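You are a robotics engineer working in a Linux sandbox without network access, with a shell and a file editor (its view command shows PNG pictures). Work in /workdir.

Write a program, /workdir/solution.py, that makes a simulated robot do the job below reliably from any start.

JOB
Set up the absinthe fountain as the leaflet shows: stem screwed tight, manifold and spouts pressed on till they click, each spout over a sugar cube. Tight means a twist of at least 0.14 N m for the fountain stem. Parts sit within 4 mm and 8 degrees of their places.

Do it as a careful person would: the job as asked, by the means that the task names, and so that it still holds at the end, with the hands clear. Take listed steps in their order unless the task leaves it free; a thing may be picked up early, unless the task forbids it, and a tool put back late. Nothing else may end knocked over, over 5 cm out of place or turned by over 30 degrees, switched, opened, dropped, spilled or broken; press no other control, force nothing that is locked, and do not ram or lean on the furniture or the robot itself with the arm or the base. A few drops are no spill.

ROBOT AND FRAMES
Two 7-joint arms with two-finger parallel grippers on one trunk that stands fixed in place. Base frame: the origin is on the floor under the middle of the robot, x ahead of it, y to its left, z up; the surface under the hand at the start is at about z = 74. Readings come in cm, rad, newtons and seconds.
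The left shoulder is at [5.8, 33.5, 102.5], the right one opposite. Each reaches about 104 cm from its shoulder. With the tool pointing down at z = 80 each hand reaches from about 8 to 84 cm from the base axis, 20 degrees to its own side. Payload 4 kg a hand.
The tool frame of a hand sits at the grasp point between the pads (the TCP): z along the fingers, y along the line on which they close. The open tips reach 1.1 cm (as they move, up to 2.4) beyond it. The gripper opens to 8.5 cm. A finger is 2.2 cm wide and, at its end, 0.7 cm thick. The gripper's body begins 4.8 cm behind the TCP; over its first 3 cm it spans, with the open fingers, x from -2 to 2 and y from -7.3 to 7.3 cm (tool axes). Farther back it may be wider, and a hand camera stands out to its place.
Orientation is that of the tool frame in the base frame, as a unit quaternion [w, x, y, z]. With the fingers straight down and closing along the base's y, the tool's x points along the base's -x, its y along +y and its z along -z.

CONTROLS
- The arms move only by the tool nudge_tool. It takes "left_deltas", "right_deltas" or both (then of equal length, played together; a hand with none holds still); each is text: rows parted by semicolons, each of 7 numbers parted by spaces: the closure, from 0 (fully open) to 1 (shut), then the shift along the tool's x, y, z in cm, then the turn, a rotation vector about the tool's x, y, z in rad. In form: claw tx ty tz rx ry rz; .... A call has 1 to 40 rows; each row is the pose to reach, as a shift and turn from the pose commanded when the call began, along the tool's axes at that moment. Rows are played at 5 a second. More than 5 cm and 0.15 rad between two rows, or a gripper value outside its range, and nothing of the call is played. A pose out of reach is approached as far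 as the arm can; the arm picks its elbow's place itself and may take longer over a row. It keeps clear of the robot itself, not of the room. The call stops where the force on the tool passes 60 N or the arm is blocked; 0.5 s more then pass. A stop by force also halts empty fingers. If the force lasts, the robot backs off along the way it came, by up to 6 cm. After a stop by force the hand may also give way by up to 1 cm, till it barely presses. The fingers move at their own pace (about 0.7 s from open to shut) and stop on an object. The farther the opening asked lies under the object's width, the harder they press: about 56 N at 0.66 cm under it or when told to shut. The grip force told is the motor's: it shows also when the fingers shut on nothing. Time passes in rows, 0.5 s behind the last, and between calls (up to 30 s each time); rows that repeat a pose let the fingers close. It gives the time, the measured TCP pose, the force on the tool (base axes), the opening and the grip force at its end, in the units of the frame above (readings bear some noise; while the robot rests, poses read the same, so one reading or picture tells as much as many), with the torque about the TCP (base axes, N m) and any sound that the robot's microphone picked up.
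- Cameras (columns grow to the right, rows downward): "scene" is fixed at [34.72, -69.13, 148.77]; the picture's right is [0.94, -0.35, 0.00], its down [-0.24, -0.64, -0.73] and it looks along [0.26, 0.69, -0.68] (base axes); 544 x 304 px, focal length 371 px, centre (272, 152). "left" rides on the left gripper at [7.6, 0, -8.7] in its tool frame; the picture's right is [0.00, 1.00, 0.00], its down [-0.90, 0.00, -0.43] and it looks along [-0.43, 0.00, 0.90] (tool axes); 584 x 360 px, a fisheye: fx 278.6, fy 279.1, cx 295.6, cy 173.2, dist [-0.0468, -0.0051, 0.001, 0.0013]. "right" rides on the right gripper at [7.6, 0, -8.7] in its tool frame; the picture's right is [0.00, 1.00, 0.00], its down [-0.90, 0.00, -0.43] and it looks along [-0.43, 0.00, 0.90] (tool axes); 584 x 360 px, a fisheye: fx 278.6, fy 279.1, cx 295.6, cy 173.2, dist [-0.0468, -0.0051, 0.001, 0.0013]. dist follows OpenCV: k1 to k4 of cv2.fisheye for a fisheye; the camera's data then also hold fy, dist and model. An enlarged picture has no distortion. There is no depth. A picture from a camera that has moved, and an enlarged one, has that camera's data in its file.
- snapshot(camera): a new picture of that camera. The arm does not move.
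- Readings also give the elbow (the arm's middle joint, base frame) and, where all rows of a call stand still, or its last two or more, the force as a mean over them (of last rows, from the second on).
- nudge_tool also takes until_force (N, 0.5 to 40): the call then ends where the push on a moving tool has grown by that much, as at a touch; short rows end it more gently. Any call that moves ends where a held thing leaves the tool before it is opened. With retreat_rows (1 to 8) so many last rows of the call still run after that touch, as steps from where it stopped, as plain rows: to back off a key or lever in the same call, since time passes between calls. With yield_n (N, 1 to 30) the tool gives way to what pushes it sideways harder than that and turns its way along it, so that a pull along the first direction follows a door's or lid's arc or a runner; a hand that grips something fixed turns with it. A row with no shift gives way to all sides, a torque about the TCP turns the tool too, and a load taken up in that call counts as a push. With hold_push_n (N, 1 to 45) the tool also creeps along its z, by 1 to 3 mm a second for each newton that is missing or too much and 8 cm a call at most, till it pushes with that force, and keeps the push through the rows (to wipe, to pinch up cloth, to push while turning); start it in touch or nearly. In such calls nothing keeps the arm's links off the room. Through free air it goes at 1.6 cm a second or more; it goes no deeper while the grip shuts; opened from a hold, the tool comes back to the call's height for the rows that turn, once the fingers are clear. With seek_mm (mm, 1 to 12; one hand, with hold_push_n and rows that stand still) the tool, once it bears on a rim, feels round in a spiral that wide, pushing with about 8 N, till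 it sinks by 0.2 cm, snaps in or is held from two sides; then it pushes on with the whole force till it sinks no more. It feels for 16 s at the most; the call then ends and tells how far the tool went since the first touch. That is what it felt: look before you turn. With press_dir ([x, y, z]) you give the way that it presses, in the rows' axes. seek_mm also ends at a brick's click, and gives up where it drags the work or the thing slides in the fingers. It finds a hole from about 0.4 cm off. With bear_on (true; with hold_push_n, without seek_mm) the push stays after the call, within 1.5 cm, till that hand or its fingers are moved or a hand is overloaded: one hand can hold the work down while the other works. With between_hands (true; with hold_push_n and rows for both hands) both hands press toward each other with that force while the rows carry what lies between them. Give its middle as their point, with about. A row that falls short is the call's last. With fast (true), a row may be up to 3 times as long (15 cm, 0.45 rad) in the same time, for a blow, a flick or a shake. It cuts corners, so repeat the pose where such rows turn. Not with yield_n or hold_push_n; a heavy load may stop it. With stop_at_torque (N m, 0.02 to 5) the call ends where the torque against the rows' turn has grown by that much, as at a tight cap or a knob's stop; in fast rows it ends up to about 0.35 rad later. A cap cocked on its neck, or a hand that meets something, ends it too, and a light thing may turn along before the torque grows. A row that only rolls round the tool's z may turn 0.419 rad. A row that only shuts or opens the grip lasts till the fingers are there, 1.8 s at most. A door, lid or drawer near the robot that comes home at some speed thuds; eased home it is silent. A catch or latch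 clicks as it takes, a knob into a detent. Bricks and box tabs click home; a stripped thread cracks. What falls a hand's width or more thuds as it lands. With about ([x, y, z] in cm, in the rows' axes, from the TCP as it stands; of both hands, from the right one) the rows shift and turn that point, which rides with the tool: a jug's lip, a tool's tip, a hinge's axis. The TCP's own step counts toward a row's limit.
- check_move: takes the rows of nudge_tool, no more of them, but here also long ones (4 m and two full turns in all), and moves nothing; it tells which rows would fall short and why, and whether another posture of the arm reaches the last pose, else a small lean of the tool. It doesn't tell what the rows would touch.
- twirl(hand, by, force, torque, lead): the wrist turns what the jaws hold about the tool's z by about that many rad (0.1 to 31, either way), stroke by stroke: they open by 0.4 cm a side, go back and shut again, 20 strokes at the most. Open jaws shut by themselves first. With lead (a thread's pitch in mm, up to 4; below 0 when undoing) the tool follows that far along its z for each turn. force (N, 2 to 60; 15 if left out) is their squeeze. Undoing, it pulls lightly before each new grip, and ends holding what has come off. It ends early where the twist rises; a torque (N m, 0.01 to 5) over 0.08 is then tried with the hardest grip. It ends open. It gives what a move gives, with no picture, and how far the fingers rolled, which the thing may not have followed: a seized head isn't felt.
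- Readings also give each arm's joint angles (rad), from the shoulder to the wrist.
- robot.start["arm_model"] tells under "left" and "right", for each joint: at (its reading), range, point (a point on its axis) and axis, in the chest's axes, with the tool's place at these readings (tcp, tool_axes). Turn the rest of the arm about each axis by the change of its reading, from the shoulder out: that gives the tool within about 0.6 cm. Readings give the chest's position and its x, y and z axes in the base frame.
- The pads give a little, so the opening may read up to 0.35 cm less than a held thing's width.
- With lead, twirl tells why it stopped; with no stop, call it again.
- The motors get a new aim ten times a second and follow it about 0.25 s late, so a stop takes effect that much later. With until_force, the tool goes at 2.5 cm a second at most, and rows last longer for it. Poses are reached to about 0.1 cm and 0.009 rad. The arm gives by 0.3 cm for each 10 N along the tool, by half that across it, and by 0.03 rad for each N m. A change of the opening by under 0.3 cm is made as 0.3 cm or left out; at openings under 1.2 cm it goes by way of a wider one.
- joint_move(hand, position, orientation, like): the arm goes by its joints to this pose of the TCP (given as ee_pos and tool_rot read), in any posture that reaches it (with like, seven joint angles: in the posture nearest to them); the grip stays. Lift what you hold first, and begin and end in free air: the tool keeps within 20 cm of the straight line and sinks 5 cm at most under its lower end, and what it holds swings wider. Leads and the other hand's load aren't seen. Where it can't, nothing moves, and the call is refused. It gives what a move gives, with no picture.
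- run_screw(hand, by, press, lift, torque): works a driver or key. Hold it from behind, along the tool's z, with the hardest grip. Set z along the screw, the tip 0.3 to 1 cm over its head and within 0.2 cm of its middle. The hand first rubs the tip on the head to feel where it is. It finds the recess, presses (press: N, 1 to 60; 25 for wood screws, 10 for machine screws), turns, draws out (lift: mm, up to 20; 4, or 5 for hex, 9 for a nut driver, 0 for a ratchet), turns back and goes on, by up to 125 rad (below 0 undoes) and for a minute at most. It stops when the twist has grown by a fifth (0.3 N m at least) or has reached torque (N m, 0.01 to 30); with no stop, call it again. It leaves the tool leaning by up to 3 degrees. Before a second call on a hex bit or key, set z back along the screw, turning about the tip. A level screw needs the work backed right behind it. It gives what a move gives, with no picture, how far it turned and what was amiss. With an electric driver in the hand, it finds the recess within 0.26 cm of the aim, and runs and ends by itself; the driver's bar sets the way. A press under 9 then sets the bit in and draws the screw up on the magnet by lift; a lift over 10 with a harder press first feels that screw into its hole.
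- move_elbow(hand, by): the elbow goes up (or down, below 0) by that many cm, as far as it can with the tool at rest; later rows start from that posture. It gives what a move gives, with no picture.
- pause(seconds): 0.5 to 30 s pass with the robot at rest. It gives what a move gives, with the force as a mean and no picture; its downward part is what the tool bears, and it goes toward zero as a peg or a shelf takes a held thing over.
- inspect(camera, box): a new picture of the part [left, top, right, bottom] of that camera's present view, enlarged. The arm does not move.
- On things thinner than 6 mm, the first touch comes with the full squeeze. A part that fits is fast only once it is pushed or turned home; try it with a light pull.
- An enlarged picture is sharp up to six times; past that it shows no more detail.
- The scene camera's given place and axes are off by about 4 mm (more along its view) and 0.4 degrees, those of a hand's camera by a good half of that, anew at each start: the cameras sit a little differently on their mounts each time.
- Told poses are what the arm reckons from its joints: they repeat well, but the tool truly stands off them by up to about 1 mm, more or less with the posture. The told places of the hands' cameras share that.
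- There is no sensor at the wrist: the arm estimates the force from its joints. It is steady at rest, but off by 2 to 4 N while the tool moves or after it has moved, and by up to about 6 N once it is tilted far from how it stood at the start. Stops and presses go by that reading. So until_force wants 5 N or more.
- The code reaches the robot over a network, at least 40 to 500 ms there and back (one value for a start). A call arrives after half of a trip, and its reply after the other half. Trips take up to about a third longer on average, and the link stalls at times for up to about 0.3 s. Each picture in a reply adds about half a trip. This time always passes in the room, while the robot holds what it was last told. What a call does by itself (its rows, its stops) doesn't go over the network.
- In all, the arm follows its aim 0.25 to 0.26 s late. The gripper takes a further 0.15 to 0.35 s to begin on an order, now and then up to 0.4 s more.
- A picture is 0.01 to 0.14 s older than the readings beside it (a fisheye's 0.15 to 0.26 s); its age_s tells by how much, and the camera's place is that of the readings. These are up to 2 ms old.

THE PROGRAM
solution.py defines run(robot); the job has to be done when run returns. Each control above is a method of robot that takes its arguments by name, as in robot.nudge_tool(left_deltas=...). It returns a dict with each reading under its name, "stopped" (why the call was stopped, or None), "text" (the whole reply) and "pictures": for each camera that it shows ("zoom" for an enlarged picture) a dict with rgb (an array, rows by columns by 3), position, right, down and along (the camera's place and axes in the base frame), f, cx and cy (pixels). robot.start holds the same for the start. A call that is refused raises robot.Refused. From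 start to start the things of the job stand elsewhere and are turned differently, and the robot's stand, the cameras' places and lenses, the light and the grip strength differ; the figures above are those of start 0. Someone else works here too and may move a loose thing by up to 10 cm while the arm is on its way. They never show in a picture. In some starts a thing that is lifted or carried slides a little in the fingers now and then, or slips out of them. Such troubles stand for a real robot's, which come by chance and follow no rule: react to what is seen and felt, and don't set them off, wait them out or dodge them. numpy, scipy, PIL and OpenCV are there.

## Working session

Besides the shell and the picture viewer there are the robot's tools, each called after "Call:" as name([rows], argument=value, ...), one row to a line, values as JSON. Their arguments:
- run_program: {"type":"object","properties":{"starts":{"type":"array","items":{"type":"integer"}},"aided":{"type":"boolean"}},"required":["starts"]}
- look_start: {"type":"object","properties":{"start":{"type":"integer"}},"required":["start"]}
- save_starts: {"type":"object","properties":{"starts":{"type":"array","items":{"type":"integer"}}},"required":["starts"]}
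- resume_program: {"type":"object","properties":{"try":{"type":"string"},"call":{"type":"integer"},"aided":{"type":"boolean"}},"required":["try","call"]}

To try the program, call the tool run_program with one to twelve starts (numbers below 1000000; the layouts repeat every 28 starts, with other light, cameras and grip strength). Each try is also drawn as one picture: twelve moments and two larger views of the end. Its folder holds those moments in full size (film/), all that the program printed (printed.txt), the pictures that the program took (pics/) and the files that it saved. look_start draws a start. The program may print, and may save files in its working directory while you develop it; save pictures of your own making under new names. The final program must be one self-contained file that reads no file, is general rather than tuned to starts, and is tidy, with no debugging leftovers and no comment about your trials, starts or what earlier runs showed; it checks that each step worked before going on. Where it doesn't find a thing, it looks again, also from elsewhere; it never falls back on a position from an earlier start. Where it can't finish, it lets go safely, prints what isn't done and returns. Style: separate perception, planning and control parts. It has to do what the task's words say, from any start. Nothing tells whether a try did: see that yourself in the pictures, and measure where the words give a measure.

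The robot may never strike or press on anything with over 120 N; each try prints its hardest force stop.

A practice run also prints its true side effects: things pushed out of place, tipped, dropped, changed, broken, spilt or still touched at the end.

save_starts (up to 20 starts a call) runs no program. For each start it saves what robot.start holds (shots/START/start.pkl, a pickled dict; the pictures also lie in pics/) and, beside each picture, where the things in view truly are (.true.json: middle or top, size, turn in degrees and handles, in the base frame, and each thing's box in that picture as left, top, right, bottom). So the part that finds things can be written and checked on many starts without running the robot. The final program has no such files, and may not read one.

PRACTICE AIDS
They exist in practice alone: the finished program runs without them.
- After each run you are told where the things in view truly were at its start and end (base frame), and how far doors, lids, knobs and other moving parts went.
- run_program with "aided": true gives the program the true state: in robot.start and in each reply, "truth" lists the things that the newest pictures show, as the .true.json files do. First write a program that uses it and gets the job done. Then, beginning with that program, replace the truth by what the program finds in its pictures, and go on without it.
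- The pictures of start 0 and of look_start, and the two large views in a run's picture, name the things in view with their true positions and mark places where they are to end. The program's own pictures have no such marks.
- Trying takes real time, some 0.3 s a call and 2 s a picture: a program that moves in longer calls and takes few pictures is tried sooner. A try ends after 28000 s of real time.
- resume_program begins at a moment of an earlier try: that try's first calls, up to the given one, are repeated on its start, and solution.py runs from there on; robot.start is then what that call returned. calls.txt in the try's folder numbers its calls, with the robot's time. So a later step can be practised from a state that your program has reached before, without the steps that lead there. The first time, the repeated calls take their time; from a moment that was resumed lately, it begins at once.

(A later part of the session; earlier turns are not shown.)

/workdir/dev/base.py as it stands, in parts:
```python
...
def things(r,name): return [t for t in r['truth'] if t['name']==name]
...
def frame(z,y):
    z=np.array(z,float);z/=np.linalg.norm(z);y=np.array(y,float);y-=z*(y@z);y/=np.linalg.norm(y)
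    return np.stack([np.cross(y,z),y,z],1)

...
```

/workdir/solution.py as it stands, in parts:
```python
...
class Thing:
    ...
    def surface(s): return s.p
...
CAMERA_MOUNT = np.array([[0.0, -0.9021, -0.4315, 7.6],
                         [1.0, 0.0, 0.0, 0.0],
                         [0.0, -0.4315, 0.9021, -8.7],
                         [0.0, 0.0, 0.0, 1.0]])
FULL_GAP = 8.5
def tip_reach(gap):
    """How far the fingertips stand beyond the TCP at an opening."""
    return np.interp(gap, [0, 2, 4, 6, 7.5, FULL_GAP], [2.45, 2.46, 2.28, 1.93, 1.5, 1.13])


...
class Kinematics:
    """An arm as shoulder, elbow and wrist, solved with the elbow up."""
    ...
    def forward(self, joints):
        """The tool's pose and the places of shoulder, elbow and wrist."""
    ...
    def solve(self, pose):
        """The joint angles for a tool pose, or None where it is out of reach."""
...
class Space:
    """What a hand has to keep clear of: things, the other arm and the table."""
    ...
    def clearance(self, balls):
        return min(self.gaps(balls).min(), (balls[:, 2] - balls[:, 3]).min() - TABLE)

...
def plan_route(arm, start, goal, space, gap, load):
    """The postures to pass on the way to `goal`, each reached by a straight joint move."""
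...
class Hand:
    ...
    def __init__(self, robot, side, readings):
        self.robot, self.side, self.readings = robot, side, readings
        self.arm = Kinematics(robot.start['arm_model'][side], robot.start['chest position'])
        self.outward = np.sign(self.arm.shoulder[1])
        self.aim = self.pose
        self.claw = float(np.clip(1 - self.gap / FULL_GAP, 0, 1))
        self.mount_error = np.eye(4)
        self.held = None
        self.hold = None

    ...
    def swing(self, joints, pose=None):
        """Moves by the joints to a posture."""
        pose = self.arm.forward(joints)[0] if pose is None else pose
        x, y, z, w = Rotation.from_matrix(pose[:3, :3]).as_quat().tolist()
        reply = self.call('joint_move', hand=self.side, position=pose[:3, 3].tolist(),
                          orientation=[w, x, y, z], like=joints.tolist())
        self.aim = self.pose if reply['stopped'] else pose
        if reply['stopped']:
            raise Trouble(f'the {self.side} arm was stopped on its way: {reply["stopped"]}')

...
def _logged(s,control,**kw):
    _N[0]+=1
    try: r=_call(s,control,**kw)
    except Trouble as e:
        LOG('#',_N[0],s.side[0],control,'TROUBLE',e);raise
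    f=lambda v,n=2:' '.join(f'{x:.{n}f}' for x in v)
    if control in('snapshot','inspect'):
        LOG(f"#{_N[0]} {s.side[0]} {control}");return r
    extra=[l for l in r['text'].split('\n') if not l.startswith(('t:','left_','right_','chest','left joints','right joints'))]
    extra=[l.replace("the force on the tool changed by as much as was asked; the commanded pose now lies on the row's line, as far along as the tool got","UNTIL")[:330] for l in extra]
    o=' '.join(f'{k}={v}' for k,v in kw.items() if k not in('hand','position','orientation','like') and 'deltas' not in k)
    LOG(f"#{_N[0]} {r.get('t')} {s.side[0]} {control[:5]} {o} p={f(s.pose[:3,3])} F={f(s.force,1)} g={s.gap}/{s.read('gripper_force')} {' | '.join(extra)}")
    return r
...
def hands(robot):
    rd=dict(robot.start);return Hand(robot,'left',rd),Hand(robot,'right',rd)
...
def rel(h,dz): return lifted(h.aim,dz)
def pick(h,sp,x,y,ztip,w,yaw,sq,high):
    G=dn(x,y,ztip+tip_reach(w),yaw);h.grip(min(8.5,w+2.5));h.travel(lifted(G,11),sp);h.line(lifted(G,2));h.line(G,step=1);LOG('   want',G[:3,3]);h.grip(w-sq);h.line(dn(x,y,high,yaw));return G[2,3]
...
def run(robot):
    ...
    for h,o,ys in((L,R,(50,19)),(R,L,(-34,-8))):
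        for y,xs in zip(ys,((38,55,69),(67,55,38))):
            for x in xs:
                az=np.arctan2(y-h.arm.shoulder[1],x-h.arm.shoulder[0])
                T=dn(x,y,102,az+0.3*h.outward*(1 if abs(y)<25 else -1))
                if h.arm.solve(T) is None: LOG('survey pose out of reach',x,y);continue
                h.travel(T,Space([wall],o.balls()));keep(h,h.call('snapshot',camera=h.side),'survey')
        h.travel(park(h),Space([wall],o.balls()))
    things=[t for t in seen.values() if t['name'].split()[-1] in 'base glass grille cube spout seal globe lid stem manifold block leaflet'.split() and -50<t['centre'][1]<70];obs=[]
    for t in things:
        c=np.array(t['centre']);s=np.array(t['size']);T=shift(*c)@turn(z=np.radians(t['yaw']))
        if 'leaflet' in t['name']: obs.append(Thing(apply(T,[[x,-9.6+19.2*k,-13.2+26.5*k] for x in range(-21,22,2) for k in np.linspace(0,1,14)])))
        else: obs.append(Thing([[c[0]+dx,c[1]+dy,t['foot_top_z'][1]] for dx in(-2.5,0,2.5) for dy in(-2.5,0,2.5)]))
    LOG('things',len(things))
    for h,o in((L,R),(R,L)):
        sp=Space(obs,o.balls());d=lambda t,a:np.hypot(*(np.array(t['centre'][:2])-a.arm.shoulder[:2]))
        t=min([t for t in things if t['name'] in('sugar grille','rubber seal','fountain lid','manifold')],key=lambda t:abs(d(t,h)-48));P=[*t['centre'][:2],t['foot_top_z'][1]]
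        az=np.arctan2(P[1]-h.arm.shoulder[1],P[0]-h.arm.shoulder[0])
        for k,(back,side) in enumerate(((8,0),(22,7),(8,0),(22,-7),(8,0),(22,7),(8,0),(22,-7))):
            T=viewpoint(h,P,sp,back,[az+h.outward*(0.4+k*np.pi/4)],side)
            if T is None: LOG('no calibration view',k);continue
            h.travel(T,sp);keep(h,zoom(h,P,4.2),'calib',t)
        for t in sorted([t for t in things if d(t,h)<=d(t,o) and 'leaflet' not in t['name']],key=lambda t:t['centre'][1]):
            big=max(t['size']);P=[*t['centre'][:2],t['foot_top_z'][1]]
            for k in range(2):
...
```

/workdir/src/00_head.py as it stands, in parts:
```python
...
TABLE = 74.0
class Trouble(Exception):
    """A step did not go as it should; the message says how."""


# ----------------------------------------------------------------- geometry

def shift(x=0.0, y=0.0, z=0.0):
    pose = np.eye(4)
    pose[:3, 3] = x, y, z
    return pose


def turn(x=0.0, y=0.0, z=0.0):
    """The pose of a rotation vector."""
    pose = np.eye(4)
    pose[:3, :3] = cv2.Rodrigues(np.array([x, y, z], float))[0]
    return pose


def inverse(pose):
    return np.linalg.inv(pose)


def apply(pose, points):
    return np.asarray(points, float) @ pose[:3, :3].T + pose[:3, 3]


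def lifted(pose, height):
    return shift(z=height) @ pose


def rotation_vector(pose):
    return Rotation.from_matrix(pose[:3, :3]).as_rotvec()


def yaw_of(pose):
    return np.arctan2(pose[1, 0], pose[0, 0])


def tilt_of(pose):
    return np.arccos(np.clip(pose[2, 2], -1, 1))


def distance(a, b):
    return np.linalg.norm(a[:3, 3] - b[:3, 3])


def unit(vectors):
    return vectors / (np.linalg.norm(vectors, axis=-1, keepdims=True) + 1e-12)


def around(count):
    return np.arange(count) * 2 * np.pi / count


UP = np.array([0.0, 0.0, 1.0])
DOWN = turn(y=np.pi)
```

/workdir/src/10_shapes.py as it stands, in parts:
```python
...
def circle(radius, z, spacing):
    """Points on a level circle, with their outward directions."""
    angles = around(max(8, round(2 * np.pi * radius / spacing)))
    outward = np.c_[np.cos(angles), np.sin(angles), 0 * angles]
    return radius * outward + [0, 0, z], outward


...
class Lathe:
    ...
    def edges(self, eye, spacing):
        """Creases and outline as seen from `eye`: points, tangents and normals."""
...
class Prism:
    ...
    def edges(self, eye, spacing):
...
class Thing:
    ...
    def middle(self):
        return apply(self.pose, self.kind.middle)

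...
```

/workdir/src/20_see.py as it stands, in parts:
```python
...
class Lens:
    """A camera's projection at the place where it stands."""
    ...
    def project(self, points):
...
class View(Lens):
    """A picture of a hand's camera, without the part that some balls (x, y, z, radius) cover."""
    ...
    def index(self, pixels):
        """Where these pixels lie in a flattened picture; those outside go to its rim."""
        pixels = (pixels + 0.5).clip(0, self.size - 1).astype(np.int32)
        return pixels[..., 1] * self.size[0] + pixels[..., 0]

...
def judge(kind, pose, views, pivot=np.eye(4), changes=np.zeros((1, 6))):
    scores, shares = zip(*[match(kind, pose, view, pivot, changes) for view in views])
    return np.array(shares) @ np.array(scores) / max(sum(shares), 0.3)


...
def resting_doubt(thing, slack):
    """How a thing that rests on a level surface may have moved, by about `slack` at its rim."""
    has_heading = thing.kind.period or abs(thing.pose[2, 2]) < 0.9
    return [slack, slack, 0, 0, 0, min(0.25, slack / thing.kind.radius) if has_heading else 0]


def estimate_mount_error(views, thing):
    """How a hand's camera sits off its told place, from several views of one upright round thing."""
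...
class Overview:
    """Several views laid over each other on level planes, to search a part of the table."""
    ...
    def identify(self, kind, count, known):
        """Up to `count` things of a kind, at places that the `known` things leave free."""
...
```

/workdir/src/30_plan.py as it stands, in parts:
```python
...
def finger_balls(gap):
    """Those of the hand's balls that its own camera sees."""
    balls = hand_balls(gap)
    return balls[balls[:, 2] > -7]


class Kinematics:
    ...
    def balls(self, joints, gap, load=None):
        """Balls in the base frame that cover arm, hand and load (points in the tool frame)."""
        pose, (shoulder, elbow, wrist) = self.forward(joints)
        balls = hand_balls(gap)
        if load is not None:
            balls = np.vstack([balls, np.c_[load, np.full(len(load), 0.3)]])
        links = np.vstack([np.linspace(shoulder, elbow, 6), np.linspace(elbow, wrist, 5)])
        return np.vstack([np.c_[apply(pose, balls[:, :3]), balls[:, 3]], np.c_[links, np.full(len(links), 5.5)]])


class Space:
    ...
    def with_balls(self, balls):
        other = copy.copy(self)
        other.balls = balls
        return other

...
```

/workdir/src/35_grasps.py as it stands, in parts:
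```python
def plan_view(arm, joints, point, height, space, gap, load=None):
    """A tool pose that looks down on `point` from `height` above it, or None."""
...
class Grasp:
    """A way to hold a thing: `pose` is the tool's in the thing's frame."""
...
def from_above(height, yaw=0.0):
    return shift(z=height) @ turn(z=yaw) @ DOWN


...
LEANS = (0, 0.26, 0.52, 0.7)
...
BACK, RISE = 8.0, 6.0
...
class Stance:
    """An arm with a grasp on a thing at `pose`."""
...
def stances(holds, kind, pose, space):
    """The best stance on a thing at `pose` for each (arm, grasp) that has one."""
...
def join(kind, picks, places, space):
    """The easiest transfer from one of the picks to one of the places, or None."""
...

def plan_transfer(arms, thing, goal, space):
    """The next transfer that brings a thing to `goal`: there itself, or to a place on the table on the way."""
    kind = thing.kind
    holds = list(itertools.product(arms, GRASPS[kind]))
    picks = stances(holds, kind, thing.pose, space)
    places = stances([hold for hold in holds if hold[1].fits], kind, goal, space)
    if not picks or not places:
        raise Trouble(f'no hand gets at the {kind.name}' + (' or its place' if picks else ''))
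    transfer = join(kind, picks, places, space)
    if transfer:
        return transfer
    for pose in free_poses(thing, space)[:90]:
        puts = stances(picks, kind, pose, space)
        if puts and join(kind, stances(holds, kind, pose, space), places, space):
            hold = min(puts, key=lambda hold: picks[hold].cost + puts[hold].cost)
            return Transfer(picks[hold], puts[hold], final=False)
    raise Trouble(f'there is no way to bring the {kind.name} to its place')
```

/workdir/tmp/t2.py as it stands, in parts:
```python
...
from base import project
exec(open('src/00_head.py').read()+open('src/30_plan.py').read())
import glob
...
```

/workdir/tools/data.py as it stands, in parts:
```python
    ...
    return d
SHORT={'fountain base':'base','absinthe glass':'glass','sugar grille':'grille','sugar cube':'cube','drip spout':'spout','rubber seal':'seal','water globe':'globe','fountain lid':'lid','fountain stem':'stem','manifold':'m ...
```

```bash
cd /workdir; cat > src/40_control.py <<'E'
# ------------------------------------------------------------------ control

class Hand:
    """One arm with its gripper and its camera."""

    def __init__(self, robot, side, readings):
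        self.robot, self.side, self.readings = robot, side, readings
        self.arm = Kinematics(robot.start['arm_model'][side], robot.start['chest position'])
        self.outward = np.sign(self.arm.shoulder[1])
        self.home = shift(33, 46 * self.outward, TABLE + 32) @ turn(z=0.9 * self.outward) @ DOWN
        self.aim = self.pose
        self.claw = float(np.clip(1 - self.gap / FULL_GAP, 0, 1))
        self.mount_error = np.eye(4)
        self.held = self.hold = self.grasp = None
        self.clicked = False

    def read(self, name):
        return np.array(self.readings[f'{self.side}_{name}'], float)

    @property
    def pose(self):
        w, x, y, z = self.read('tool_rot')
        pose = shift(*self.read('ee_pos'))
        pose[:3, :3] = Rotation.from_quat([x, y, z, w]).as_matrix()
        return pose

    @property
    def gap(self):
        return float(self.read('finger_gap'))

    @property
    def joints(self):
        return self.read('joint angles')

    @property
    def force(self):
        return self.read('contact_force')

    def load(self):
        """Points of the held thing in the tool frame."""
        return None if self.held is None else apply(self.hold, self.held.kind.surface[::5])

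    def balls(self):
        return self.arm.balls(self.joints, self.gap, self.load())

    def call(self, control, **arguments):
        try:
            reply = getattr(self.robot, control)(**arguments)
        except self.robot.Refused as refusal:
            raise Trouble(f'{control} was refused: {refusal}') from None
        self.readings.update(reply)
        self.clicked |= 'snap' in str(reply.get('heard'))
        if self.held is not None:
            thing = self.held
            thing.pose = self.pose @ self.hold
            if 'left the tool' in str(reply['stopped']) or self.gap < self.grasp.width - 0.8:
                self.held, self.aim = None, self.pose
                raise Lost(thing, f'the {thing.kind.name} slipped out of the {self.side} hand')
        return reply

    def play(self, poses, **options):
        """Plays tool poses as rows, and keeps track of the commanded pose."""
        steps = [inverse(self.aim) @ pose for pose in poses]
        rows = [[self.claw, *step[:3, 3], *rotation_vector(step)] for step in steps]
        text = '; '.join(' '.join(f'{value:.4f}' for value in row) for row in rows)
        reply = self.call('nudge_tool', **{f'{self.side}_deltas': text}, **options)
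        self.aim = poses[-1] if not reply['stopped'] and distance(self.pose, poses[-1]) < 2.2 else self.pose
        return reply

    def line(self, target, step=2.0, **options):
        """Moves the tool straight toward a pose, and tells whether nothing stopped it."""
        way = inverse(self.aim) @ target
        spin = rotation_vector(way)
        count = int(min(40, 1 + max(np.linalg.norm(way[:3, 3]) / step, np.linalg.norm(spin) / 0.1)))
        poses = [self.aim @ shift(*way[:3, 3] * share) @ turn(*spin * share) for share in np.arange(1, count + 1) / count]
        return not self.play(poses, **options)['stopped']

    def move(self, target, step=2.0, **options):
        if not self.line(target, step, **options) or distance(self.pose, target) > 0.5:
            raise Trouble(f'the {self.side} hand did not get where it should')

    def grip(self, gap):
        self.claw = float(np.clip(1 - gap / FULL_GAP, 0, 1))
        self.play([self.aim])

    def take(self, thing, grasp):
        """Closes the fingers on a thing."""
        self.grip(grasp.width - grasp.squeeze)
        if abs(self.gap - grasp.width) > 0.5 or self.read('gripper_force') < 3:
            self.grip(grasp.opening)
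            raise Lost(thing, f'the {self.side} fingers did not close on the {thing.kind.name}')
        self.held, self.hold, self.grasp = thing, inverse(self.pose) @ thing.pose, grasp

    def release(self):
        self.held = None
        self.grip(self.grasp.opening)

    def back_off(self):
        self.line(self.aim @ shift(z=-BACK))

    def swing(self, joints, pose=None):
        """Moves by the joints to a posture."""
        pose = self.arm.forward(joints)[0] if pose is None else pose
        x, y, z, w = Rotation.from_matrix(pose[:3, :3]).as_quat().tolist()
        reply = self.call('joint_move', hand=self.side, position=pose[:3, 3].tolist(),
                          orientation=[w, x, y, z], like=joints.tolist())
        self.aim = self.pose if reply['stopped'] else pose
        if reply['stopped']:
            raise Trouble(f'the {self.side} arm was stopped on its way: {reply["stopped"]}')

    def travel(self, target, space):
        """Goes to a tool pose by a way that is clear."""
        goal = self.arm.solve(target)
        route = None if goal is None else plan_route(self.arm, self.joints, goal, space, self.gap, self.load())
        if route is None:
            raise Trouble(f'the {self.side} arm finds no clear way')
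        for stop in route[:-1]:
            self.swing(stop)
        self.swing(goal, target)

    def touch_down(self, target):
        """Lowers the tool gently toward a pose; returns how far above it something stopped it."""
        self.line(target, step=0.15, until_force=6)
        return self.pose[2, 3] - target[2, 3]

    def press(self, limit):
        """Presses down, giving way sideways, till a click or till the force is at its limit."""
        free = self.force
        self.touch_down(lifted(self.aim, -2.0))
        for _ in range(30):
            x, y, push = self.force - free
            if self.clicked or push > limit:
                break
            self.play([shift(0.015 * x, 0.015 * y, -min(0.2, 0.03 * (limit + 2 - push))) @ self.aim] * 4)

    def view(self, picture, covers):
        fingers = finger_balls(self.gap)
        fingers[:, :3] = apply(self.pose, fingers[:, :3])
        return View(picture, self.pose, self.mount_error, np.vstack([fingers, covers]))

    def snapshot(self, covers):
        return self.view(self.call('snapshot', camera=self.side)['pictures'][self.side], covers)

    def inspect(self, point, radius, covers):
        """An enlarged view of what lies within `radius` of a point."""
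        lens = Lens(self.robot.start['pictures'][self.side], self.pose @ CAMERA_MOUNT)
        half = np.clip(lens.focal[0] * radius / np.linalg.norm(point - lens.eye), 30, 170)
        centre = lens.project(point).clip(half, lens.size - 1 - half)
        box = np.r_[centre - half, centre + half].round().astype(int).tolist()
        return self.view(self.call('inspect', camera=self.side, box=box)['pictures']['zoom'], covers)


E
cat > src/45_place.py <<'E'
STOCK = {LEAFLET: 1, BASE: 1, BLOCK: 1, SEAL: 1, SPOUT: 2, GLOBE: 1, GLASS: 2, STEM: 1, MANIFOLD: 1,
         GRILLE: 2, LID: 1, CUBE: 2}
TABLE_LOW, TABLE_HIGH = np.array([26.0, -50.0]), np.array([102.0, 72.0])
SURVEY_POINTS = [(x, y) for y, row in ((48, 1), (21, -1), (-33, 1), (-6, -1)) for x in (44, 62, 79)[::row]]


class Workplace:
    """The things on the table as far as they are known, and the looking that keeps this true."""

    def __init__(self, hands):
        self.hands, self.things = hands, []

    def other(self, hand):
        return self.hands[hand is self.hands[0]]

    def loose(self, kind):
        return [thing for thing in self.things if thing.kind is kind and not thing.fitted]

    def space(self, hand=None, without=None):
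        """What is in a hand's way; till the leaflet is found, that is all up to its height."""
        apart = [without] + [each.held for each in self.hands]
        return Space([thing for thing in self.things if thing not in apart], hand and self.other(hand).balls(),
                     TABLE if self.loose(LEAFLET) else TABLE + 25)

    def park(self, hand):
        if distance(hand.pose, hand.home) > 1:
            hand.travel(hand.home, self.space(hand))

    def go(self, hand, tool):
        self.park(self.other(hand))
        hand.travel(tool, self.space(hand))

    def covers(self, hand, point, thing=None):
        """Balls round what the hands put between a camera and a point."""
        eye = apply(hand.pose, CAMERA_MOUNT[:3, 3])
        other = self.other(hand)
        balls = other.arm.balls(other.joints, other.gap)
        if hand.held not in (None, thing):
            balls = np.vstack([balls, np.c_[hand.held.surface()[::3], np.full(len(hand.held.kind.surface[::3]), 0.7)]])
        return balls[np.linalg.norm(balls[:, :3] - eye, axis=1) < np.linalg.norm(point - eye) + 0.5]

    def scan(self, points):
        """Views from above on these points of the table."""
        views = []
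        for point in np.c_[points, np.full(len(points), TABLE)]:
            for hand in sorted(self.hands, key=lambda hand: np.linalg.norm(point - hand.arm.shoulder)):
                space = self.space().with_balls(self.other(hand).arm.balls(self.other(hand).arm.solve(self.other(hand).home), FULL_GAP))
                tool = plan_view(hand.arm, hand.joints, point, 29.5, space, hand.gap, hand.load())
                if tool is not None:
                    self.go(hand, tool)
                    views.append(hand.snapshot(self.covers(hand, point)))
                    break
        if not views:
            raise Trouble('no hand gets a view of the table')
        return views

    def overview(self, near=None, angle=0.0):
        """An overview of the whole table, or of the part round a point."""
        if near is None:
            return Overview(self.scan(SURVEY_POINTS), TABLE_LOW, TABLE_HIGH)
        ring = near[:2] + 10 * np.c_[np.cos(around(4) + angle), np.sin(around(4) + angle)]
        return Overview(self.scan(ring.clip((38, -42), (82, 62))), np.maximum(near[:2] - 22, TABLE_LOW),
                        np.minimum(near[:2] + 22, TABLE_HIGH))

    def missing(self):
        counts = {kind: count - sum(thing.kind is kind for thing in self.things) for kind, count in STOCK.items()}
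        return {kind: count for kind, count in counts.items() if count}

    def take_stock(self, near=None):
        """Looks for all that is missing: round a point first, then over the whole table."""
        for place, angle in ([] if near is None else [(near, 0), (near, np.pi / 4)]) + [(None, 0)]:
            if self.missing():
                overview = self.overview(place, angle)
                for kind, count in self.missing().items():
                    self.things += overview.identify(kind, count, self.things)

    def sight(self, hand, thing, doubt, point=None, radius=None):
        """Measures a thing's pose in an enlarged view of it, or of its part round `point`."""
        point = thing.middle if point is None else point
        view = hand.inspect(point, radius or thing.kind.radius + 1.5, self.covers(hand, point, thing))
        pose, score = fit(thing.kind, thing.pose, [view], doubt, shift(*point))
        if score < 0.38:
            raise Lost(thing, f'the {thing.kind.name} is not where it was')
        return pose, view

    def sight_held(self, hand, slack=1.0):
        """Measures how the held thing sits between the fingers."""
        thing = hand.held
        view = hand.inspect(thing.middle, thing.kind.radius + 1.5, self.covers(hand, thing.middle, thing))
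        doubt = slack * np.array([0.15, 0.03, 0.15, 0.01, 0.05, 0.02 if thing.kind.period else 0])
        pose, score = fit(thing.kind, thing.pose, [view], doubt, hand.pose @ shift(z=1.5))
        if score > judge(thing.kind, thing.pose, [view])[0] + 0.02:
            thing.pose, hand.hold = pose, inverse(hand.pose) @ pose

    def calibrate(self, hand):
        """Finds how a hand's camera sits on its mount, by looking at one thing from all round."""
        shoulder = hand.arm.shoulder
        thing = min((thing for kind in (GRILLE, SEAL, LID, MANIFOLD) for thing in self.loose(kind)),
                    key=lambda thing: abs(np.hypot(*(thing.middle - shoulder)[:2]) - 48))
        top = np.array([*thing.middle[:2], thing.surface()[:, 2].max()])
        heading = np.arctan2(top[1] - shoulder[1], top[0] - shoulder[0])
        hand.mount_error, views = np.eye(4), []
        self.park(self.other(hand))
        for k, (back, aside) in enumerate([(8, 0), (22, 7), (8, 0), (22, -7)] * 2):
            for more in (0, 4, 8):
                yaw = heading + hand.outward * (0.4 + k * np.pi / 4)
                tool = shift(*top) @ turn(z=yaw) @ DOWN @ shift(0, aside, -back - more)
                posture = hand.arm.solve(tool)
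                if posture is not None and self.space(hand).clearance(hand.arm.balls(posture, hand.gap)) > 2:
                    self.go(hand, tool)
                    pose, view = self.sight(hand, thing, resting_doubt(thing, 0.4))
                    views.append((view, pose))
                    break
        if len(views) < 5:
            raise Trouble(f'the {hand.side} hand gets too few views of the {thing.kind.name}')
        hand.mount_error = estimate_mount_error(views, thing)


E
cat > src/50_job.py <<'E'
# ------------------------------------------------------------------ the job

@dataclass(eq=False)
class Seat:
    """Where a part belongs: at `place` on the part of the seat `support`.

    Put on lightly it stands `proud` above that; put on off centre, `rim` above it.
    """
    kind: Kind
    support: 'Seat'
    place: np.ndarray
    rim: float
    proud: float = 0.0
    thing: Thing = None

    @property
    def goal(self):
        return self.support.thing.pose @ self.place


def leaflet_steps(base):
    """The seats in the order in which the leaflet fills them."""
    stem = Seat(STEM, base, shift(z=1.8), 1.2, 0.4)
    glasses = [Seat(GLASS, base, shift(side * RING_OFFSET, 0, 1.2), 0.6) for side in (1, -1)]
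    grilles = [Seat(GRILLE, glass, shift(z=8.1), 0.7) for glass in glasses]
    cubes = [Seat(CUBE, grille, shift(z=0.75), 0.9) for grille in grilles]
    manifold = Seat(MANIFOLD, stem, shift(z=11.05), 1.35, 0.15)
    spouts = [Seat(SPOUT, manifold, turn(z=yaw) @ shift(SOCKET_OFFSET, 0, SOCKET_TOP + 0.05), 1.45, 0.2) for yaw in (0, np.pi)]
    seal = Seat(SEAL, manifold, shift(z=2.55), 2.45, 0.5)
    globe = Seat(GLOBE, seal, shift(z=1.25), 1.75)
    return [stem, *glasses, *grilles, *cubes, manifold, *spouts, seal, globe, Seat(LID, globe, shift(z=10.2), 0.8)]


SEARCH_OFFSETS = [(0, 0), (0, 0)] + [(radius * np.cos(angle), radius * np.sin(angle))
                                     for radius, count in ((0.13, 6), (0.26, 12)) for angle in around(count)]
TIGHTENING_TORQUE, THREAD_LEAD = 0.25, 1.25
PRESSES = {MANIFOLD: (np.eye(4), 5.0, 3.75, 55), SPOUT: (shift(x=0.45), 1.35, 0.0, 40), SEAL: (np.eye(4), 3.0, 3.4, 28)}


class Job:
    def __init__(self, robot):
        readings = dict(robot.start)
        self.hands = [Hand(robot, side, readings) for side in ('left', 'right')]
        self.by_arm = {hand.arm: hand for hand in self.hands}
        self.place = Workplace(self.hands)
        self.base = Seat(BASE, None, np.eye(4), 0)
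        self.seats = leaflet_steps(self.base)

    # Moving parts about

    def approach(self, hand, thing, grasp, doubt):
        """Brings the open fingers round a thing, looking before and on the way."""
        for back in (BACK, 1.0, 0.0):
            before = thing.pose
            thing.pose, _ = self.place.sight(hand, thing, doubt(thing, 0.45 if back == BACK else 0.15))
            if back == BACK and distance(before, thing.pose) > 0.15:
                hand.move(thing.pose @ grasp.pose @ shift(z=-BACK))
            elif back == 1.0:
                continue
            if back:
                hand.move(thing.pose @ grasp.pose, step=1.0, until_force=9)

    def pick(self, hand, thing, stance):
        thing.pose, grasp = stance.pose, stance.grasp
        hand.grip(grasp.opening)
        self.place.go(hand, stance.tool @ shift(z=-BACK))
        thing.pose, _ = self.place.sight(hand, thing, resting_doubt(thing, 0.45))
        self.close_in(hand, thing, grasp)
        thing.pose, _ = self.place.sight(hand, thing, resting_doubt(thing, 0.15))
        hand.take(thing, grasp)
        thing.pose, _ = self.place.sight(hand, thing, resting_doubt(thing, 0.12))
        hand.hold = inverse(hand.pose) @ thing.pose
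        hand.move(lifted(hand.aim, RISE), step=1.5)

    def close_in(self, hand, thing, grasp):
        tool = thing.pose @ grasp.pose
        hand.move(tool @ shift(z=-0.6 * BACK))
        if not hand.line(tool, step=0.5, until_force=9) and distance(hand.pose, tool) > 0.2:
            raise Lost(thing, f'the {hand.side} hand met something on its way to the {thing.kind.name}')

    def put_down(self, hand, stance):
        """Sets the held thing down on the table."""
        self.place.go(hand, lifted(stance.pose @ inverse(hand.hold), RISE))
        self.place.sight_held(hand)
        tool = stance.pose @ inverse(hand.hold)
        hand.move(lifted(tool, 1.0))
        hand.touch_down(lifted(tool, -0.15))
        hand.held.pose = stance.pose
        hand.release()
        hand.back_off()

    def hand_over(self, give, take):
        giver, taker = self.by_arm[give.arm], self.by_arm[take.arm]
        thing = giver.held
        self.place.go(giver, give.pose @ inverse(giver.hold))
        self.place.sight_held(giver)
        giver.move(give.pose @ inverse(giver.hold))
        taker.grip(take.grasp.opening)
        taker.travel(take.tool @ shift(z=-BACK), self.place.space(taker))
        spin = inverse(give.pose) @ take.pose
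        seen, _ = self.place.sight(taker, thing, [0.25, 0.25, 0.15, 0, 0, 0])
        taken = Thing(thing.kind, seen @ spin)
        self.close_in(taker, taken, take.grasp)
        taker.take(taken, take.grasp)
        thing.pose, taker.held = taken.pose, thing
        giver.release()
        giver.back_off()
        self.place.sight_held(taker, 1.5)
        self.place.park(giver)
        return taker

    def bring(self, seat):
        """Gets a part into a hand that can fit it; returns the hand and its stance at the seat."""
        holder = next((hand for hand in self.hands if hand.held), None)
        thing = holder.held if holder else min(self.place.loose(seat.kind), key=lambda thing: distance(thing.pose, seat.goal))
        for _ in range(3):
            held = holder and holder.held and (holder.arm, holder.grasp)
            transfer = plan_transfer(list(self.by_arm), thing, seat.goal, self.place.space(without=thing), held)
            hand = self.by_arm[transfer.pick.arm]
            if not held:
                self.pick(hand, thing, transfer.pick)
            if transfer.meeting:
                hand = self.hand_over(*transfer.meeting)
            if transfer.final:
                return hand, transfer.place
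            self.put_down(hand, transfer.place)
        raise Trouble(f'the {thing.kind.name} does not get to its place')

    # Fitting

    def sight_support(self, hand, seat, tool):
        """Looks past the held part at what it is to be put on."""
        support, space = seat.support.thing, self.place.space(hand)
        outward = unit(tool[:3, 0] * [1, 1, 0])
        for aside, rise, yaw in itertools.product((6, 3, 0), (RISE, RISE + 4), (0, 0.6, -0.6)):
            axis = shift(*seat.goal[:3, 3])
            lookout = axis @ turn(z=yaw) @ shift(*rise * UP - aside * outward) @ inverse(axis) @ tool
            posture = hand.arm.solve(lookout)
            if posture is not None and space.clearance(hand.arm.balls(posture, hand.gap, hand.load())) > 2:
                break
        else:
            lookout = lifted(tool, RISE)
        self.place.go(hand, lookout)
        if support.kind is BASE:
            pose, _ = self.place.sight(hand, support, [0.3, 0.3, 0, 0, 0, 0.015], seat.goal[:3, 3], 6.5)
            self.move_base(pose)
        else:
            top = np.array([*support.pose[:2, 3], support.surface()[:, 2].max() - 1])
            support.pose, _ = self.place.sight(hand, support, resting_doubt(support, 0.15), top, 5.5)

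    def move_base(self, pose):
        change = pose @ inverse(self.base.thing.pose)
        for thing in self.place.things:
            if thing.fitted:
                thing.pose = change @ thing.pose

    def insert(self, hand, seat, spin):
        """Lowers the held part into its seat; where it lands on the rim, tries again close by."""
        for x, y in SEARCH_OFFSETS:
            self.place.sight_held(hand)
            tool = shift(x, y) @ seat.goal @ spin @ inverse(hand.hold)
            hand.move(lifted(tool, seat.rim + 0.6), step=1.0)
            height = hand.touch_down(lifted(tool, -0.2)) - 0.2
            if height < (seat.proud + seat.rim) / 2:
                return
            hand.move(lifted(tool, seat.rim + 0.6))
        raise Trouble(f'the {seat.kind.name} does not go into its place')

    def screw(self, hand, seat, stance):
        """Turns the stem down its thread till it is tight."""
        hand.release()
        hand.move(lifted(stance, seat.proud), step=0.5)
        rolled = 0
        for _ in range(4):
            reply = hand.call('twirl', hand=hand.side, by=25, force=20, torque=TIGHTENING_TORQUE, lead=THREAD_LEAD)
            hand.aim = hand.pose
            rolled += reply['fingers rolled']
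            if 'rose to the torque' in str(reply['stopped']):
                return
        raise Trouble('the stem does not get tight')

    def press_home(self, seat):
        """Presses a part home with the fingertips."""
        offset, height, gap, limit = PRESSES[seat.kind]
        touches = [Grasp(offset @ from_above(height, yaw) @ turn(y=pitch) @ shift(1.1 * bool(pitch), 0, -tip_reach(gap)),
                         gap, 0, gap, 5 * pitch, True) for pitch in LEANS[:3] for yaw in (0, np.pi / 2, np.pi)[::2 if gap == 0 else 1]]
        options = stances(itertools.product(self.by_arm, touches), seat.kind, seat.thing.pose, self.place.space(without=seat.thing))
        stance = min(options.values(), key=lambda stance: stance.cost + 0.02 * distance(self.by_arm[stance.arm].pose, stance.tool))
        hand = self.by_arm[stance.arm]
        hand.grip(gap)
        self.place.go(hand, lifted(stance.tool, RISE))
        pose = seat.thing.pose
        seat.thing.pose = stance.pose
        seen, _ = self.place.sight(hand, seat.thing, [0.15, 0.15, 0.1, 0, 0, 0])
        seat.thing.pose = pose
        hand.move(shift(*(seen - stance.pose)[:2, 3], 1.2) @ stance.tool)
        hand.clicked = False
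        hand.press(limit)
        hand.line(lifted(hand.pose, RISE), step=1.0)
        return hand

    def install(self, seat):
        hand, stance = self.bring(seat)
        thing, spin = hand.held, inverse(seat.goal) @ stance.pose
        self.sight_support(hand, seat, stance.tool)
        hand.move(lifted(seat.goal @ spin @ inverse(hand.hold), RISE))
        hand.clicked = False
        self.insert(hand, seat, spin)
        if seat.kind is STEM:
            self.screw(hand, seat, seat.goal @ spin @ stance.grasp.pose)
        else:
            if seat.kind is SPOUT:
                hand.press(22)
            hand.release()
        thing.pose, thing.fitted, seat.thing = seat.goal, True, thing
        hand.back_off()
        if seat.kind is SEAL or seat.kind in PRESSES and not hand.clicked:
            self.check(hand, seat)
            hand = self.press_home(seat)
        self.check(hand, seat)

    def check(self, hand, seat):
        thing = seat.thing
        top = np.array([*thing.middle[:2], thing.surface()[:, 2].max() - 1])
        pose, _ = self.place.sight(hand, thing, [0.2, 0.2, 0.25, 0.03, 0.03, 0.04 if thing.kind.period else 0], top)

    def run(self):
        place = self.place
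        for hand in self.hands:
            hand.grip(FULL_GAP)
            place.park(hand)
        place.take_stock()
        self.base.thing = place.loose(BASE)[0]
        self.base.thing.fitted = True
        for hand in self.hands:
            place.calibrate(hand)
        for seat in self.seats:
            for attempt in range(4):
                try:
                    self.install(seat)
                    break
                except Lost as lost:
                    print(lost)
                    for hand in self.hands:
                        if distance(hand.pose, hand.home) > 1 and hand.held is None:
                            hand.back_off()
                    if lost.thing.fitted or any(hand.held is lost.thing for hand in self.hands):
                        return
                    place.things.remove(lost.thing)
                    place.take_stock(lost.thing.middle)
        for hand in self.hands:
            place.park(hand)


def run(robot):
    Job(robot).run()
E
python3 - <<'E'
s=open('src/00_head.py').read()
s=s.replace('''the message says how."""
''','''the message says how."""


class Lost(Trouble):
    """A thing is not where it was thought to be."""

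    def __init__(self, thing, message):
        super().__init__(message)
        self.thing = thing
''')
open('src/00_head.py','w').write(s)
s=open('src/35_grasps.py').read()
s=s.replace('''def plan_transfer(arms, thing, goal, space):
    """The next transfer that brings a thing to `goal`: there itself, or to a place on the table on the way."""''','''def plan_transfer(arms, thing, goal, space, held=None):
    """The next transfer that brings a thing to `goal`: there itself, or to a place on the table on the way.

    `held` is the (arm, grasp) that has the thing already, if any.
    """''').replace("    picks = stances(holds, kind, thing.pose, space)\n","    picks = {held: Stance(0, *held, thing.pose)} if held else stances(holds, kind, thing.pose, space)\n")
open('src/35_grasps.py','w').write(s)
s=open('src/50_job.py').read()
a=s.index("    def approach(");b=s.index("    def pick(")
s=s[:a]+s[b:]
open('src/50_job.py','w').write(s)
E
cat > dev/debug.py <<'E'

# ---- dev only: logging
import time as _time, pickle as _pickle, traceback as _tb
np.set_printoptions(precision=2,suppress=True,linewidth=200)
def LOG(*a):
    with open('log.txt','a') as f: print(*a,file=f)
_call=Hand.call
_N=[0];_TRUTH=[[]];_REC=[]
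_f=lambda v,n=2:' '.join(f'{x:.{n}f}' for x in v)
def _logged(s,control,**kw):
    _N[0]+=1;got=[]
    class R:
        Refused=s.robot.Refused
        def __getattr__(_,n):
            def g(**k): r=getattr(real,n)(**k);got.append(r);return r
            return g
    real=s.robot;s.robot=R()
    try: return _call(s,control,**kw)
    except Trouble as e:
        LOG('#',_N[0],s.side[0],control,'TROUBLE',e);raise
    finally:
        s.robot=real
        if got:
            r=got[0]
            if control in('snapshot','inspect'): _TRUTH[0]=r.get('truth') or []
            else:
                extra=[l for l in r['text'].split('\n') if not l.startswith(('t:','left_','right_','chest','left joints','right joints'))]
                extra=[l.replace("the force on the tool changed by as much as was asked; the commanded pose now lies on the row's line, as far along as the tool got","UNTIL")[:330] for l in extra]
                o=' '.join(f'{k}={v}' for k,v in kw.items() if k not in('hand','position','orientation','like') and 'deltas' not in k)
                LOG(f"#{_N[0]} {r.get('t')} {s.side[0]} {control[:5]} {o} p={_f(s.pose[:3,3])} F={_f(s.force,1)} g={s.gap}/{s.read('gripper_force')} {' | '.join(extra)}")
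Hand.call=_logged
_LONG={'base':'fountain base','glass':'absinthe glass','grille':'sugar grille','cube':'sugar cube','spout':'drip spout','seal':'rubber seal','globe':'water globe','lid':'fountain lid','stem':'fountain stem','manifold':'manifold'}
_BOX={'base':(0,0,1.5),'glass':(0,0,4.4),'grille':(0,0,.85),'cube':(0,0,.8),'spout':(3.125,0,.475),'seal':(0,0,1.5),'globe':(0,0,5.5),'lid':(0,0,2.05),'stem':(0,0,6.2),'manifold':(0,0,2.5)}
def _vs(kind,pose):
    c=apply(pose,_BOX[kind.name]);ts=[t for t in _TRUTH[0] if t['name']==_LONG[kind.name]]
    o=f'c={_f(c)} tilt={np.degrees(tilt_of(pose)):.1f} yaw={np.degrees(yaw_of(pose)):.1f}'
    if ts:
        t=min(ts,key=lambda t:np.linalg.norm(c-t['centre']));o+=f" | TRUE d={_f(c-t['centre'])} tilt={t['tilt']} yaw={t['yaw']} z={t['foot_top_z']}"
    return o
_fit=fit
def fit(kind,pose,views,doubt,pivot=None):
    P,s=_fit(kind,pose,views,doubt,pivot)
    import sys
    who=[sys._getframe(k).f_code.co_name for k in(1,2)]
    if who[0].startswith('sight') or who[0]=='check':
        v=views[0];LOG(f"#{_N[0]}    {who[1]}/{who[0]} {kind.name} s={s:.2f} (was {judge(kind,pose,views)[0]:.2f}) moved {_f(apply(P,kind.middle)-apply(pose,kind.middle))} {np.degrees(np.linalg.norm(rotation_vector(P@inverse(pose)))):.1f}deg",_vs(kind,P))
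        im=v.rgb[:,:,::-1].copy();im[~v.valid]//=2
        for u in v.project(kind.edges(P,v.eye)[0]): cv2.circle(im,(int(u[0]*16),int(u[1]*16)),14,(0,0,255),-1,cv2.LINE_AA,4)
        cv2.putText(im,f'{_N[0]} {who[1]} {s:.2f}',(4,24),0,0.8,(0,255,255),2);cv2.imwrite(f'v{_N[0]:04d}.jpg',im)
        _REC.append(dict(n=_N[0],who=who,kind=kind.name,pose=pose,P=P,s=s,doubt=doubt,pivot=pivot,truth=[t for t in _TRUTH[0] if t['name']==_LONG[kind.name]],
            view={k:(cv2.imencode('.png',np.uint8(x))[1] if k in('rgb','valid') else x) for k,x in v.__dict__.items() if k not in('edges','colours')}))
    return P,s
_pt=plan_transfer
def plan_transfer(arms,thing,*a,**k):
    T=_pt(arms,thing,*a,**k);nm=lambda st:'LR'[int(st.arm.shoulder[1]<0)]+f'{st.cost:.1f} tilt {180-np.degrees(tilt_of(st.tool)):.0f}'
    LOG('== plan',thing.kind.name,_f(thing.middle,1),nm(T.pick),'meet' if T.meeting else '>',nm(T.place),'final' if T.final else 'relay',_f(T.place.pose[:3,3],1));return T
_id=Overview.identify
def _identify(s,kind,count,known):
    r=_id(s,kind,count,known);LOG('== found',kind.name,[(_f(t.middle,1),round(np.degrees(tilt_of(t.pose)))) for t in r]);return r
Overview.identify=_identify
_run=run
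def run(robot):
    t=_time.time()
    try: _run(robot)
    except Exception: LOG(_tb.format_exc());print(_tb.format_exc()[-600:])
    LOG('real',round(_time.time()-t),'calls',_N[0]);_pickle.dump(_REC,open('rec.pkl','wb'))
E
cat > tools/build.sh <<'E'
#!/bin/bash
cd /workdir; cat src/*.py > solution.py; for f in "$@"; do cat dev/$f.py >> solution.py; done; python3 -c "import solution" && wc -l solution.py; rm -rf __pycache__
E
chmod +x tools/build.sh; tools/build.sh debug
```

```text
1582 solution.py
```

Call:
run_program(starts=[1], aided=true)

```text
start 1: the program ran to its end; ended at 1 s after 1 calls; force stops 0; side effects: none; picture: runs/022_start1/film.png
truly, at the start (base frame, cm): fountain base middle [54.4, 7.0, 75.5], turned -76.0 degrees; absinthe glass middle [68.9, 43.5, 78.4], turned -64.0 degrees; sugar grille middle [55.7, 35.8, 74.8], turned 144.0 degrees; sugar cube middle [70.8, -9.7, 76.8], turned -106.0 degrees; absinthe glass middle [37.0, 18.7, 78.4], turned -70.0 degrees; sugar grille middle [45.5, 33.2, 74.8], turned 100.0 degrees; sugar cube middle [70.2, -13.4, 76.8], turned -92.0 degrees; drip spout middle [38.1, -36.7, 74.7], turned -89.0 degrees; drip spout middle [79.6, -25.5, 74.7], turned -63.0 degrees; rubber seal middle [40.0, -8.8, 75.5], turned 74.0 degrees; water globe middle [62.1, -43.1, 79.5], turned 165.0 degrees; fountain lid middle [56.0, -24.5, 76.0], turned 48.0 degrees; fountain stem middle [70.6, 16.4, 75.6], turned -92.0 degrees; manifold middle [45.5, -23.3, 76.5], turned -95.0 degrees; spout block middle [69.3, -11.4, 75.0], turned -99.0 degrees
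truly, at the end (base frame, cm): fountain base middle [54.4, 7.0, 75.5], turned -76.0 degrees; absinthe glass middle [68.9, 43.5, 78.4], turned -64.0 degrees; sugar grille middle [55.7, 35.8, 74.8], turned 144.0 degrees; sugar cube middle [70.8, -9.7, 76.8], turned -106.0 degrees; absinthe glass middle [37.0, 18.7, 78.4], turned -70.0 degrees; sugar grille middle [45.5, 33.2, 74.8], turned 100.0 degrees; sugar cube middle [70.2, -13.4, 76.8], turned -92.0 degrees; drip spout middle [38.1, -36.7, 74.7], turned -89.0 degrees; drip spout middle [79.6, -25.5, 74.7], turned -63.0 degrees; rubber seal middle [40.0, -8.8, 75.5], turned 74.0 degrees; water globe middle [62.1, -43.1, 79.5], turned 165.0 degrees; fountain lid middle [56.0, -24.5, 76.0], turned 48.0 degrees; fountain stem middle [70.6, 16.4, 75.6], turned -92.0 degrees; manifold middle [45.5, -23.3, 76.5], turned -95.0 degrees; spout block middle [69.3, -11.4, 75.0], turned -99.0 degrees
Traceback (most recent call last):
  File "solution.py", line 1580, in run
    try: _run(robot)
         ~~~~^^^^^^^
  File "solution.py", line 1516, in run
    Job(robot).run()
    ~~~~~~~~~~~~~~^^
  File "solution.py", line 1491, in run
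    place.park(hand)
    ~~~~~~~~~~^^^^^^
  File "solution.py", line 1181, in park
    hand.travel(hand.home, self.space(hand))
    ~~~~~~~~~~~^^^^^^^^^^^^^^^^^^^^^^^^^^^^^
  File "solution.py", line 1118, in travel
    raise Trouble(f'the {self.side} arm finds no clear way')
<run_path>.Trouble: the left arm finds no clear way
```

```bash
cd /workdir; wc -l src/*; sed -i 's/np.linspace(shoulder, elbow, 6), np.linspace(elbow, wrist, 5)/np.linspace(shoulder, elbow, 6)[2:], np.linspace(elbow, wrist, 5)/' src/30_plan.py; tools/build.sh debug
```

```text
   88 src/00_head.py
  252 src/10_shapes.py
  310 src/20_see.py
  154 src/30_plan.py
  198 src/35_grasps.py
  152 src/40_control.py
  118 src/45_place.py
  244 src/50_job.py
 1516 total
1582 solution.py
```

Call:
run_program(starts=[1], aided=true)

```text
start 1: the program ran to its end; ended at 861 s after 361 calls; force stops 0; side effects: none; picture: runs/023_start1/film.png
truly, at the start (base frame, cm): fountain base middle [54.4, 7.0, 75.5], turned -76.0 degrees; absinthe glass middle [68.9, 43.5, 78.4], turned -64.0 degrees; sugar grille middle [55.7, 35.8, 74.8], turned 144.0 degrees; sugar cube middle [70.8, -9.7, 76.8], turned -106.0 degrees; absinthe glass middle [37.0, 18.7, 78.4], turned -70.0 degrees; sugar grille middle [45.5, 33.2, 74.8], turned 100.0 degrees; sugar cube middle [70.2, -13.4, 76.8], turned -92.0 degrees; drip spout middle [38.1, -36.7, 74.7], turned -89.0 degrees; drip spout middle [79.6, -25.5, 74.7], turned -63.0 degrees; rubber seal middle [40.0, -8.8, 75.5], turned 74.0 degrees; water globe middle [62.1, -43.1, 79.5], turned 165.0 degrees; fountain lid middle [56.0, -24.5, 76.0], turned 48.0 degrees; fountain stem middle [70.6, 16.4, 75.6], turned -92.0 degrees; manifold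 middle [45.5, -23.3, 76.5], turned -95.0 degrees; spout block middle [69.3, -11.4, 75.0], turned -99.0 degrees
truly, at the end (base frame, cm): fountain base middle [54.4, 6.9, 75.5], turned -76.0 degrees; absinthe glass middle [56.8, -2.5, 79.6], turned -110.0 degrees; sugar grille middle [56.8, -2.5, 84.1], turned 112.0 degrees; sugar cube middle [51.8, 17.3, 84.9], turned 148.0 degrees; absinthe glass middle [52.1, 16.5, 79.6], turned -53.0 degrees; sugar grille middle [52.1, 16.4, 84.2], turned 85.0 degrees; sugar cube middle [57.2, -2.5, 84.8], turned -76.0 degrees; drip spout middle [38.1, -36.7, 74.7], turned -89.0 degrees; drip spout middle [52.5, 13.3, 88.0], turned 95.0 degrees; rubber seal middle [40.0, -8.8, 75.5], turned 74.0 degrees; water globe middle [62.1, -43.1, 79.5], turned 165.0 degrees; fountain lid middle [56.0, -24.5, 76.0], turned 48.0 degrees; fountain stem middle [54.4, 6.9, 82.0], turned 124.0 degrees; manifold middle [54.4, 7.0, 89.3], turned -78.0 degrees; fountain leaflet middle [87.9, 5.0, 87.3], turned -90.0 degrees; spout block middle [69.3, -11.4, 75.0], turned -99.0 degrees
the spout is not where it was
```

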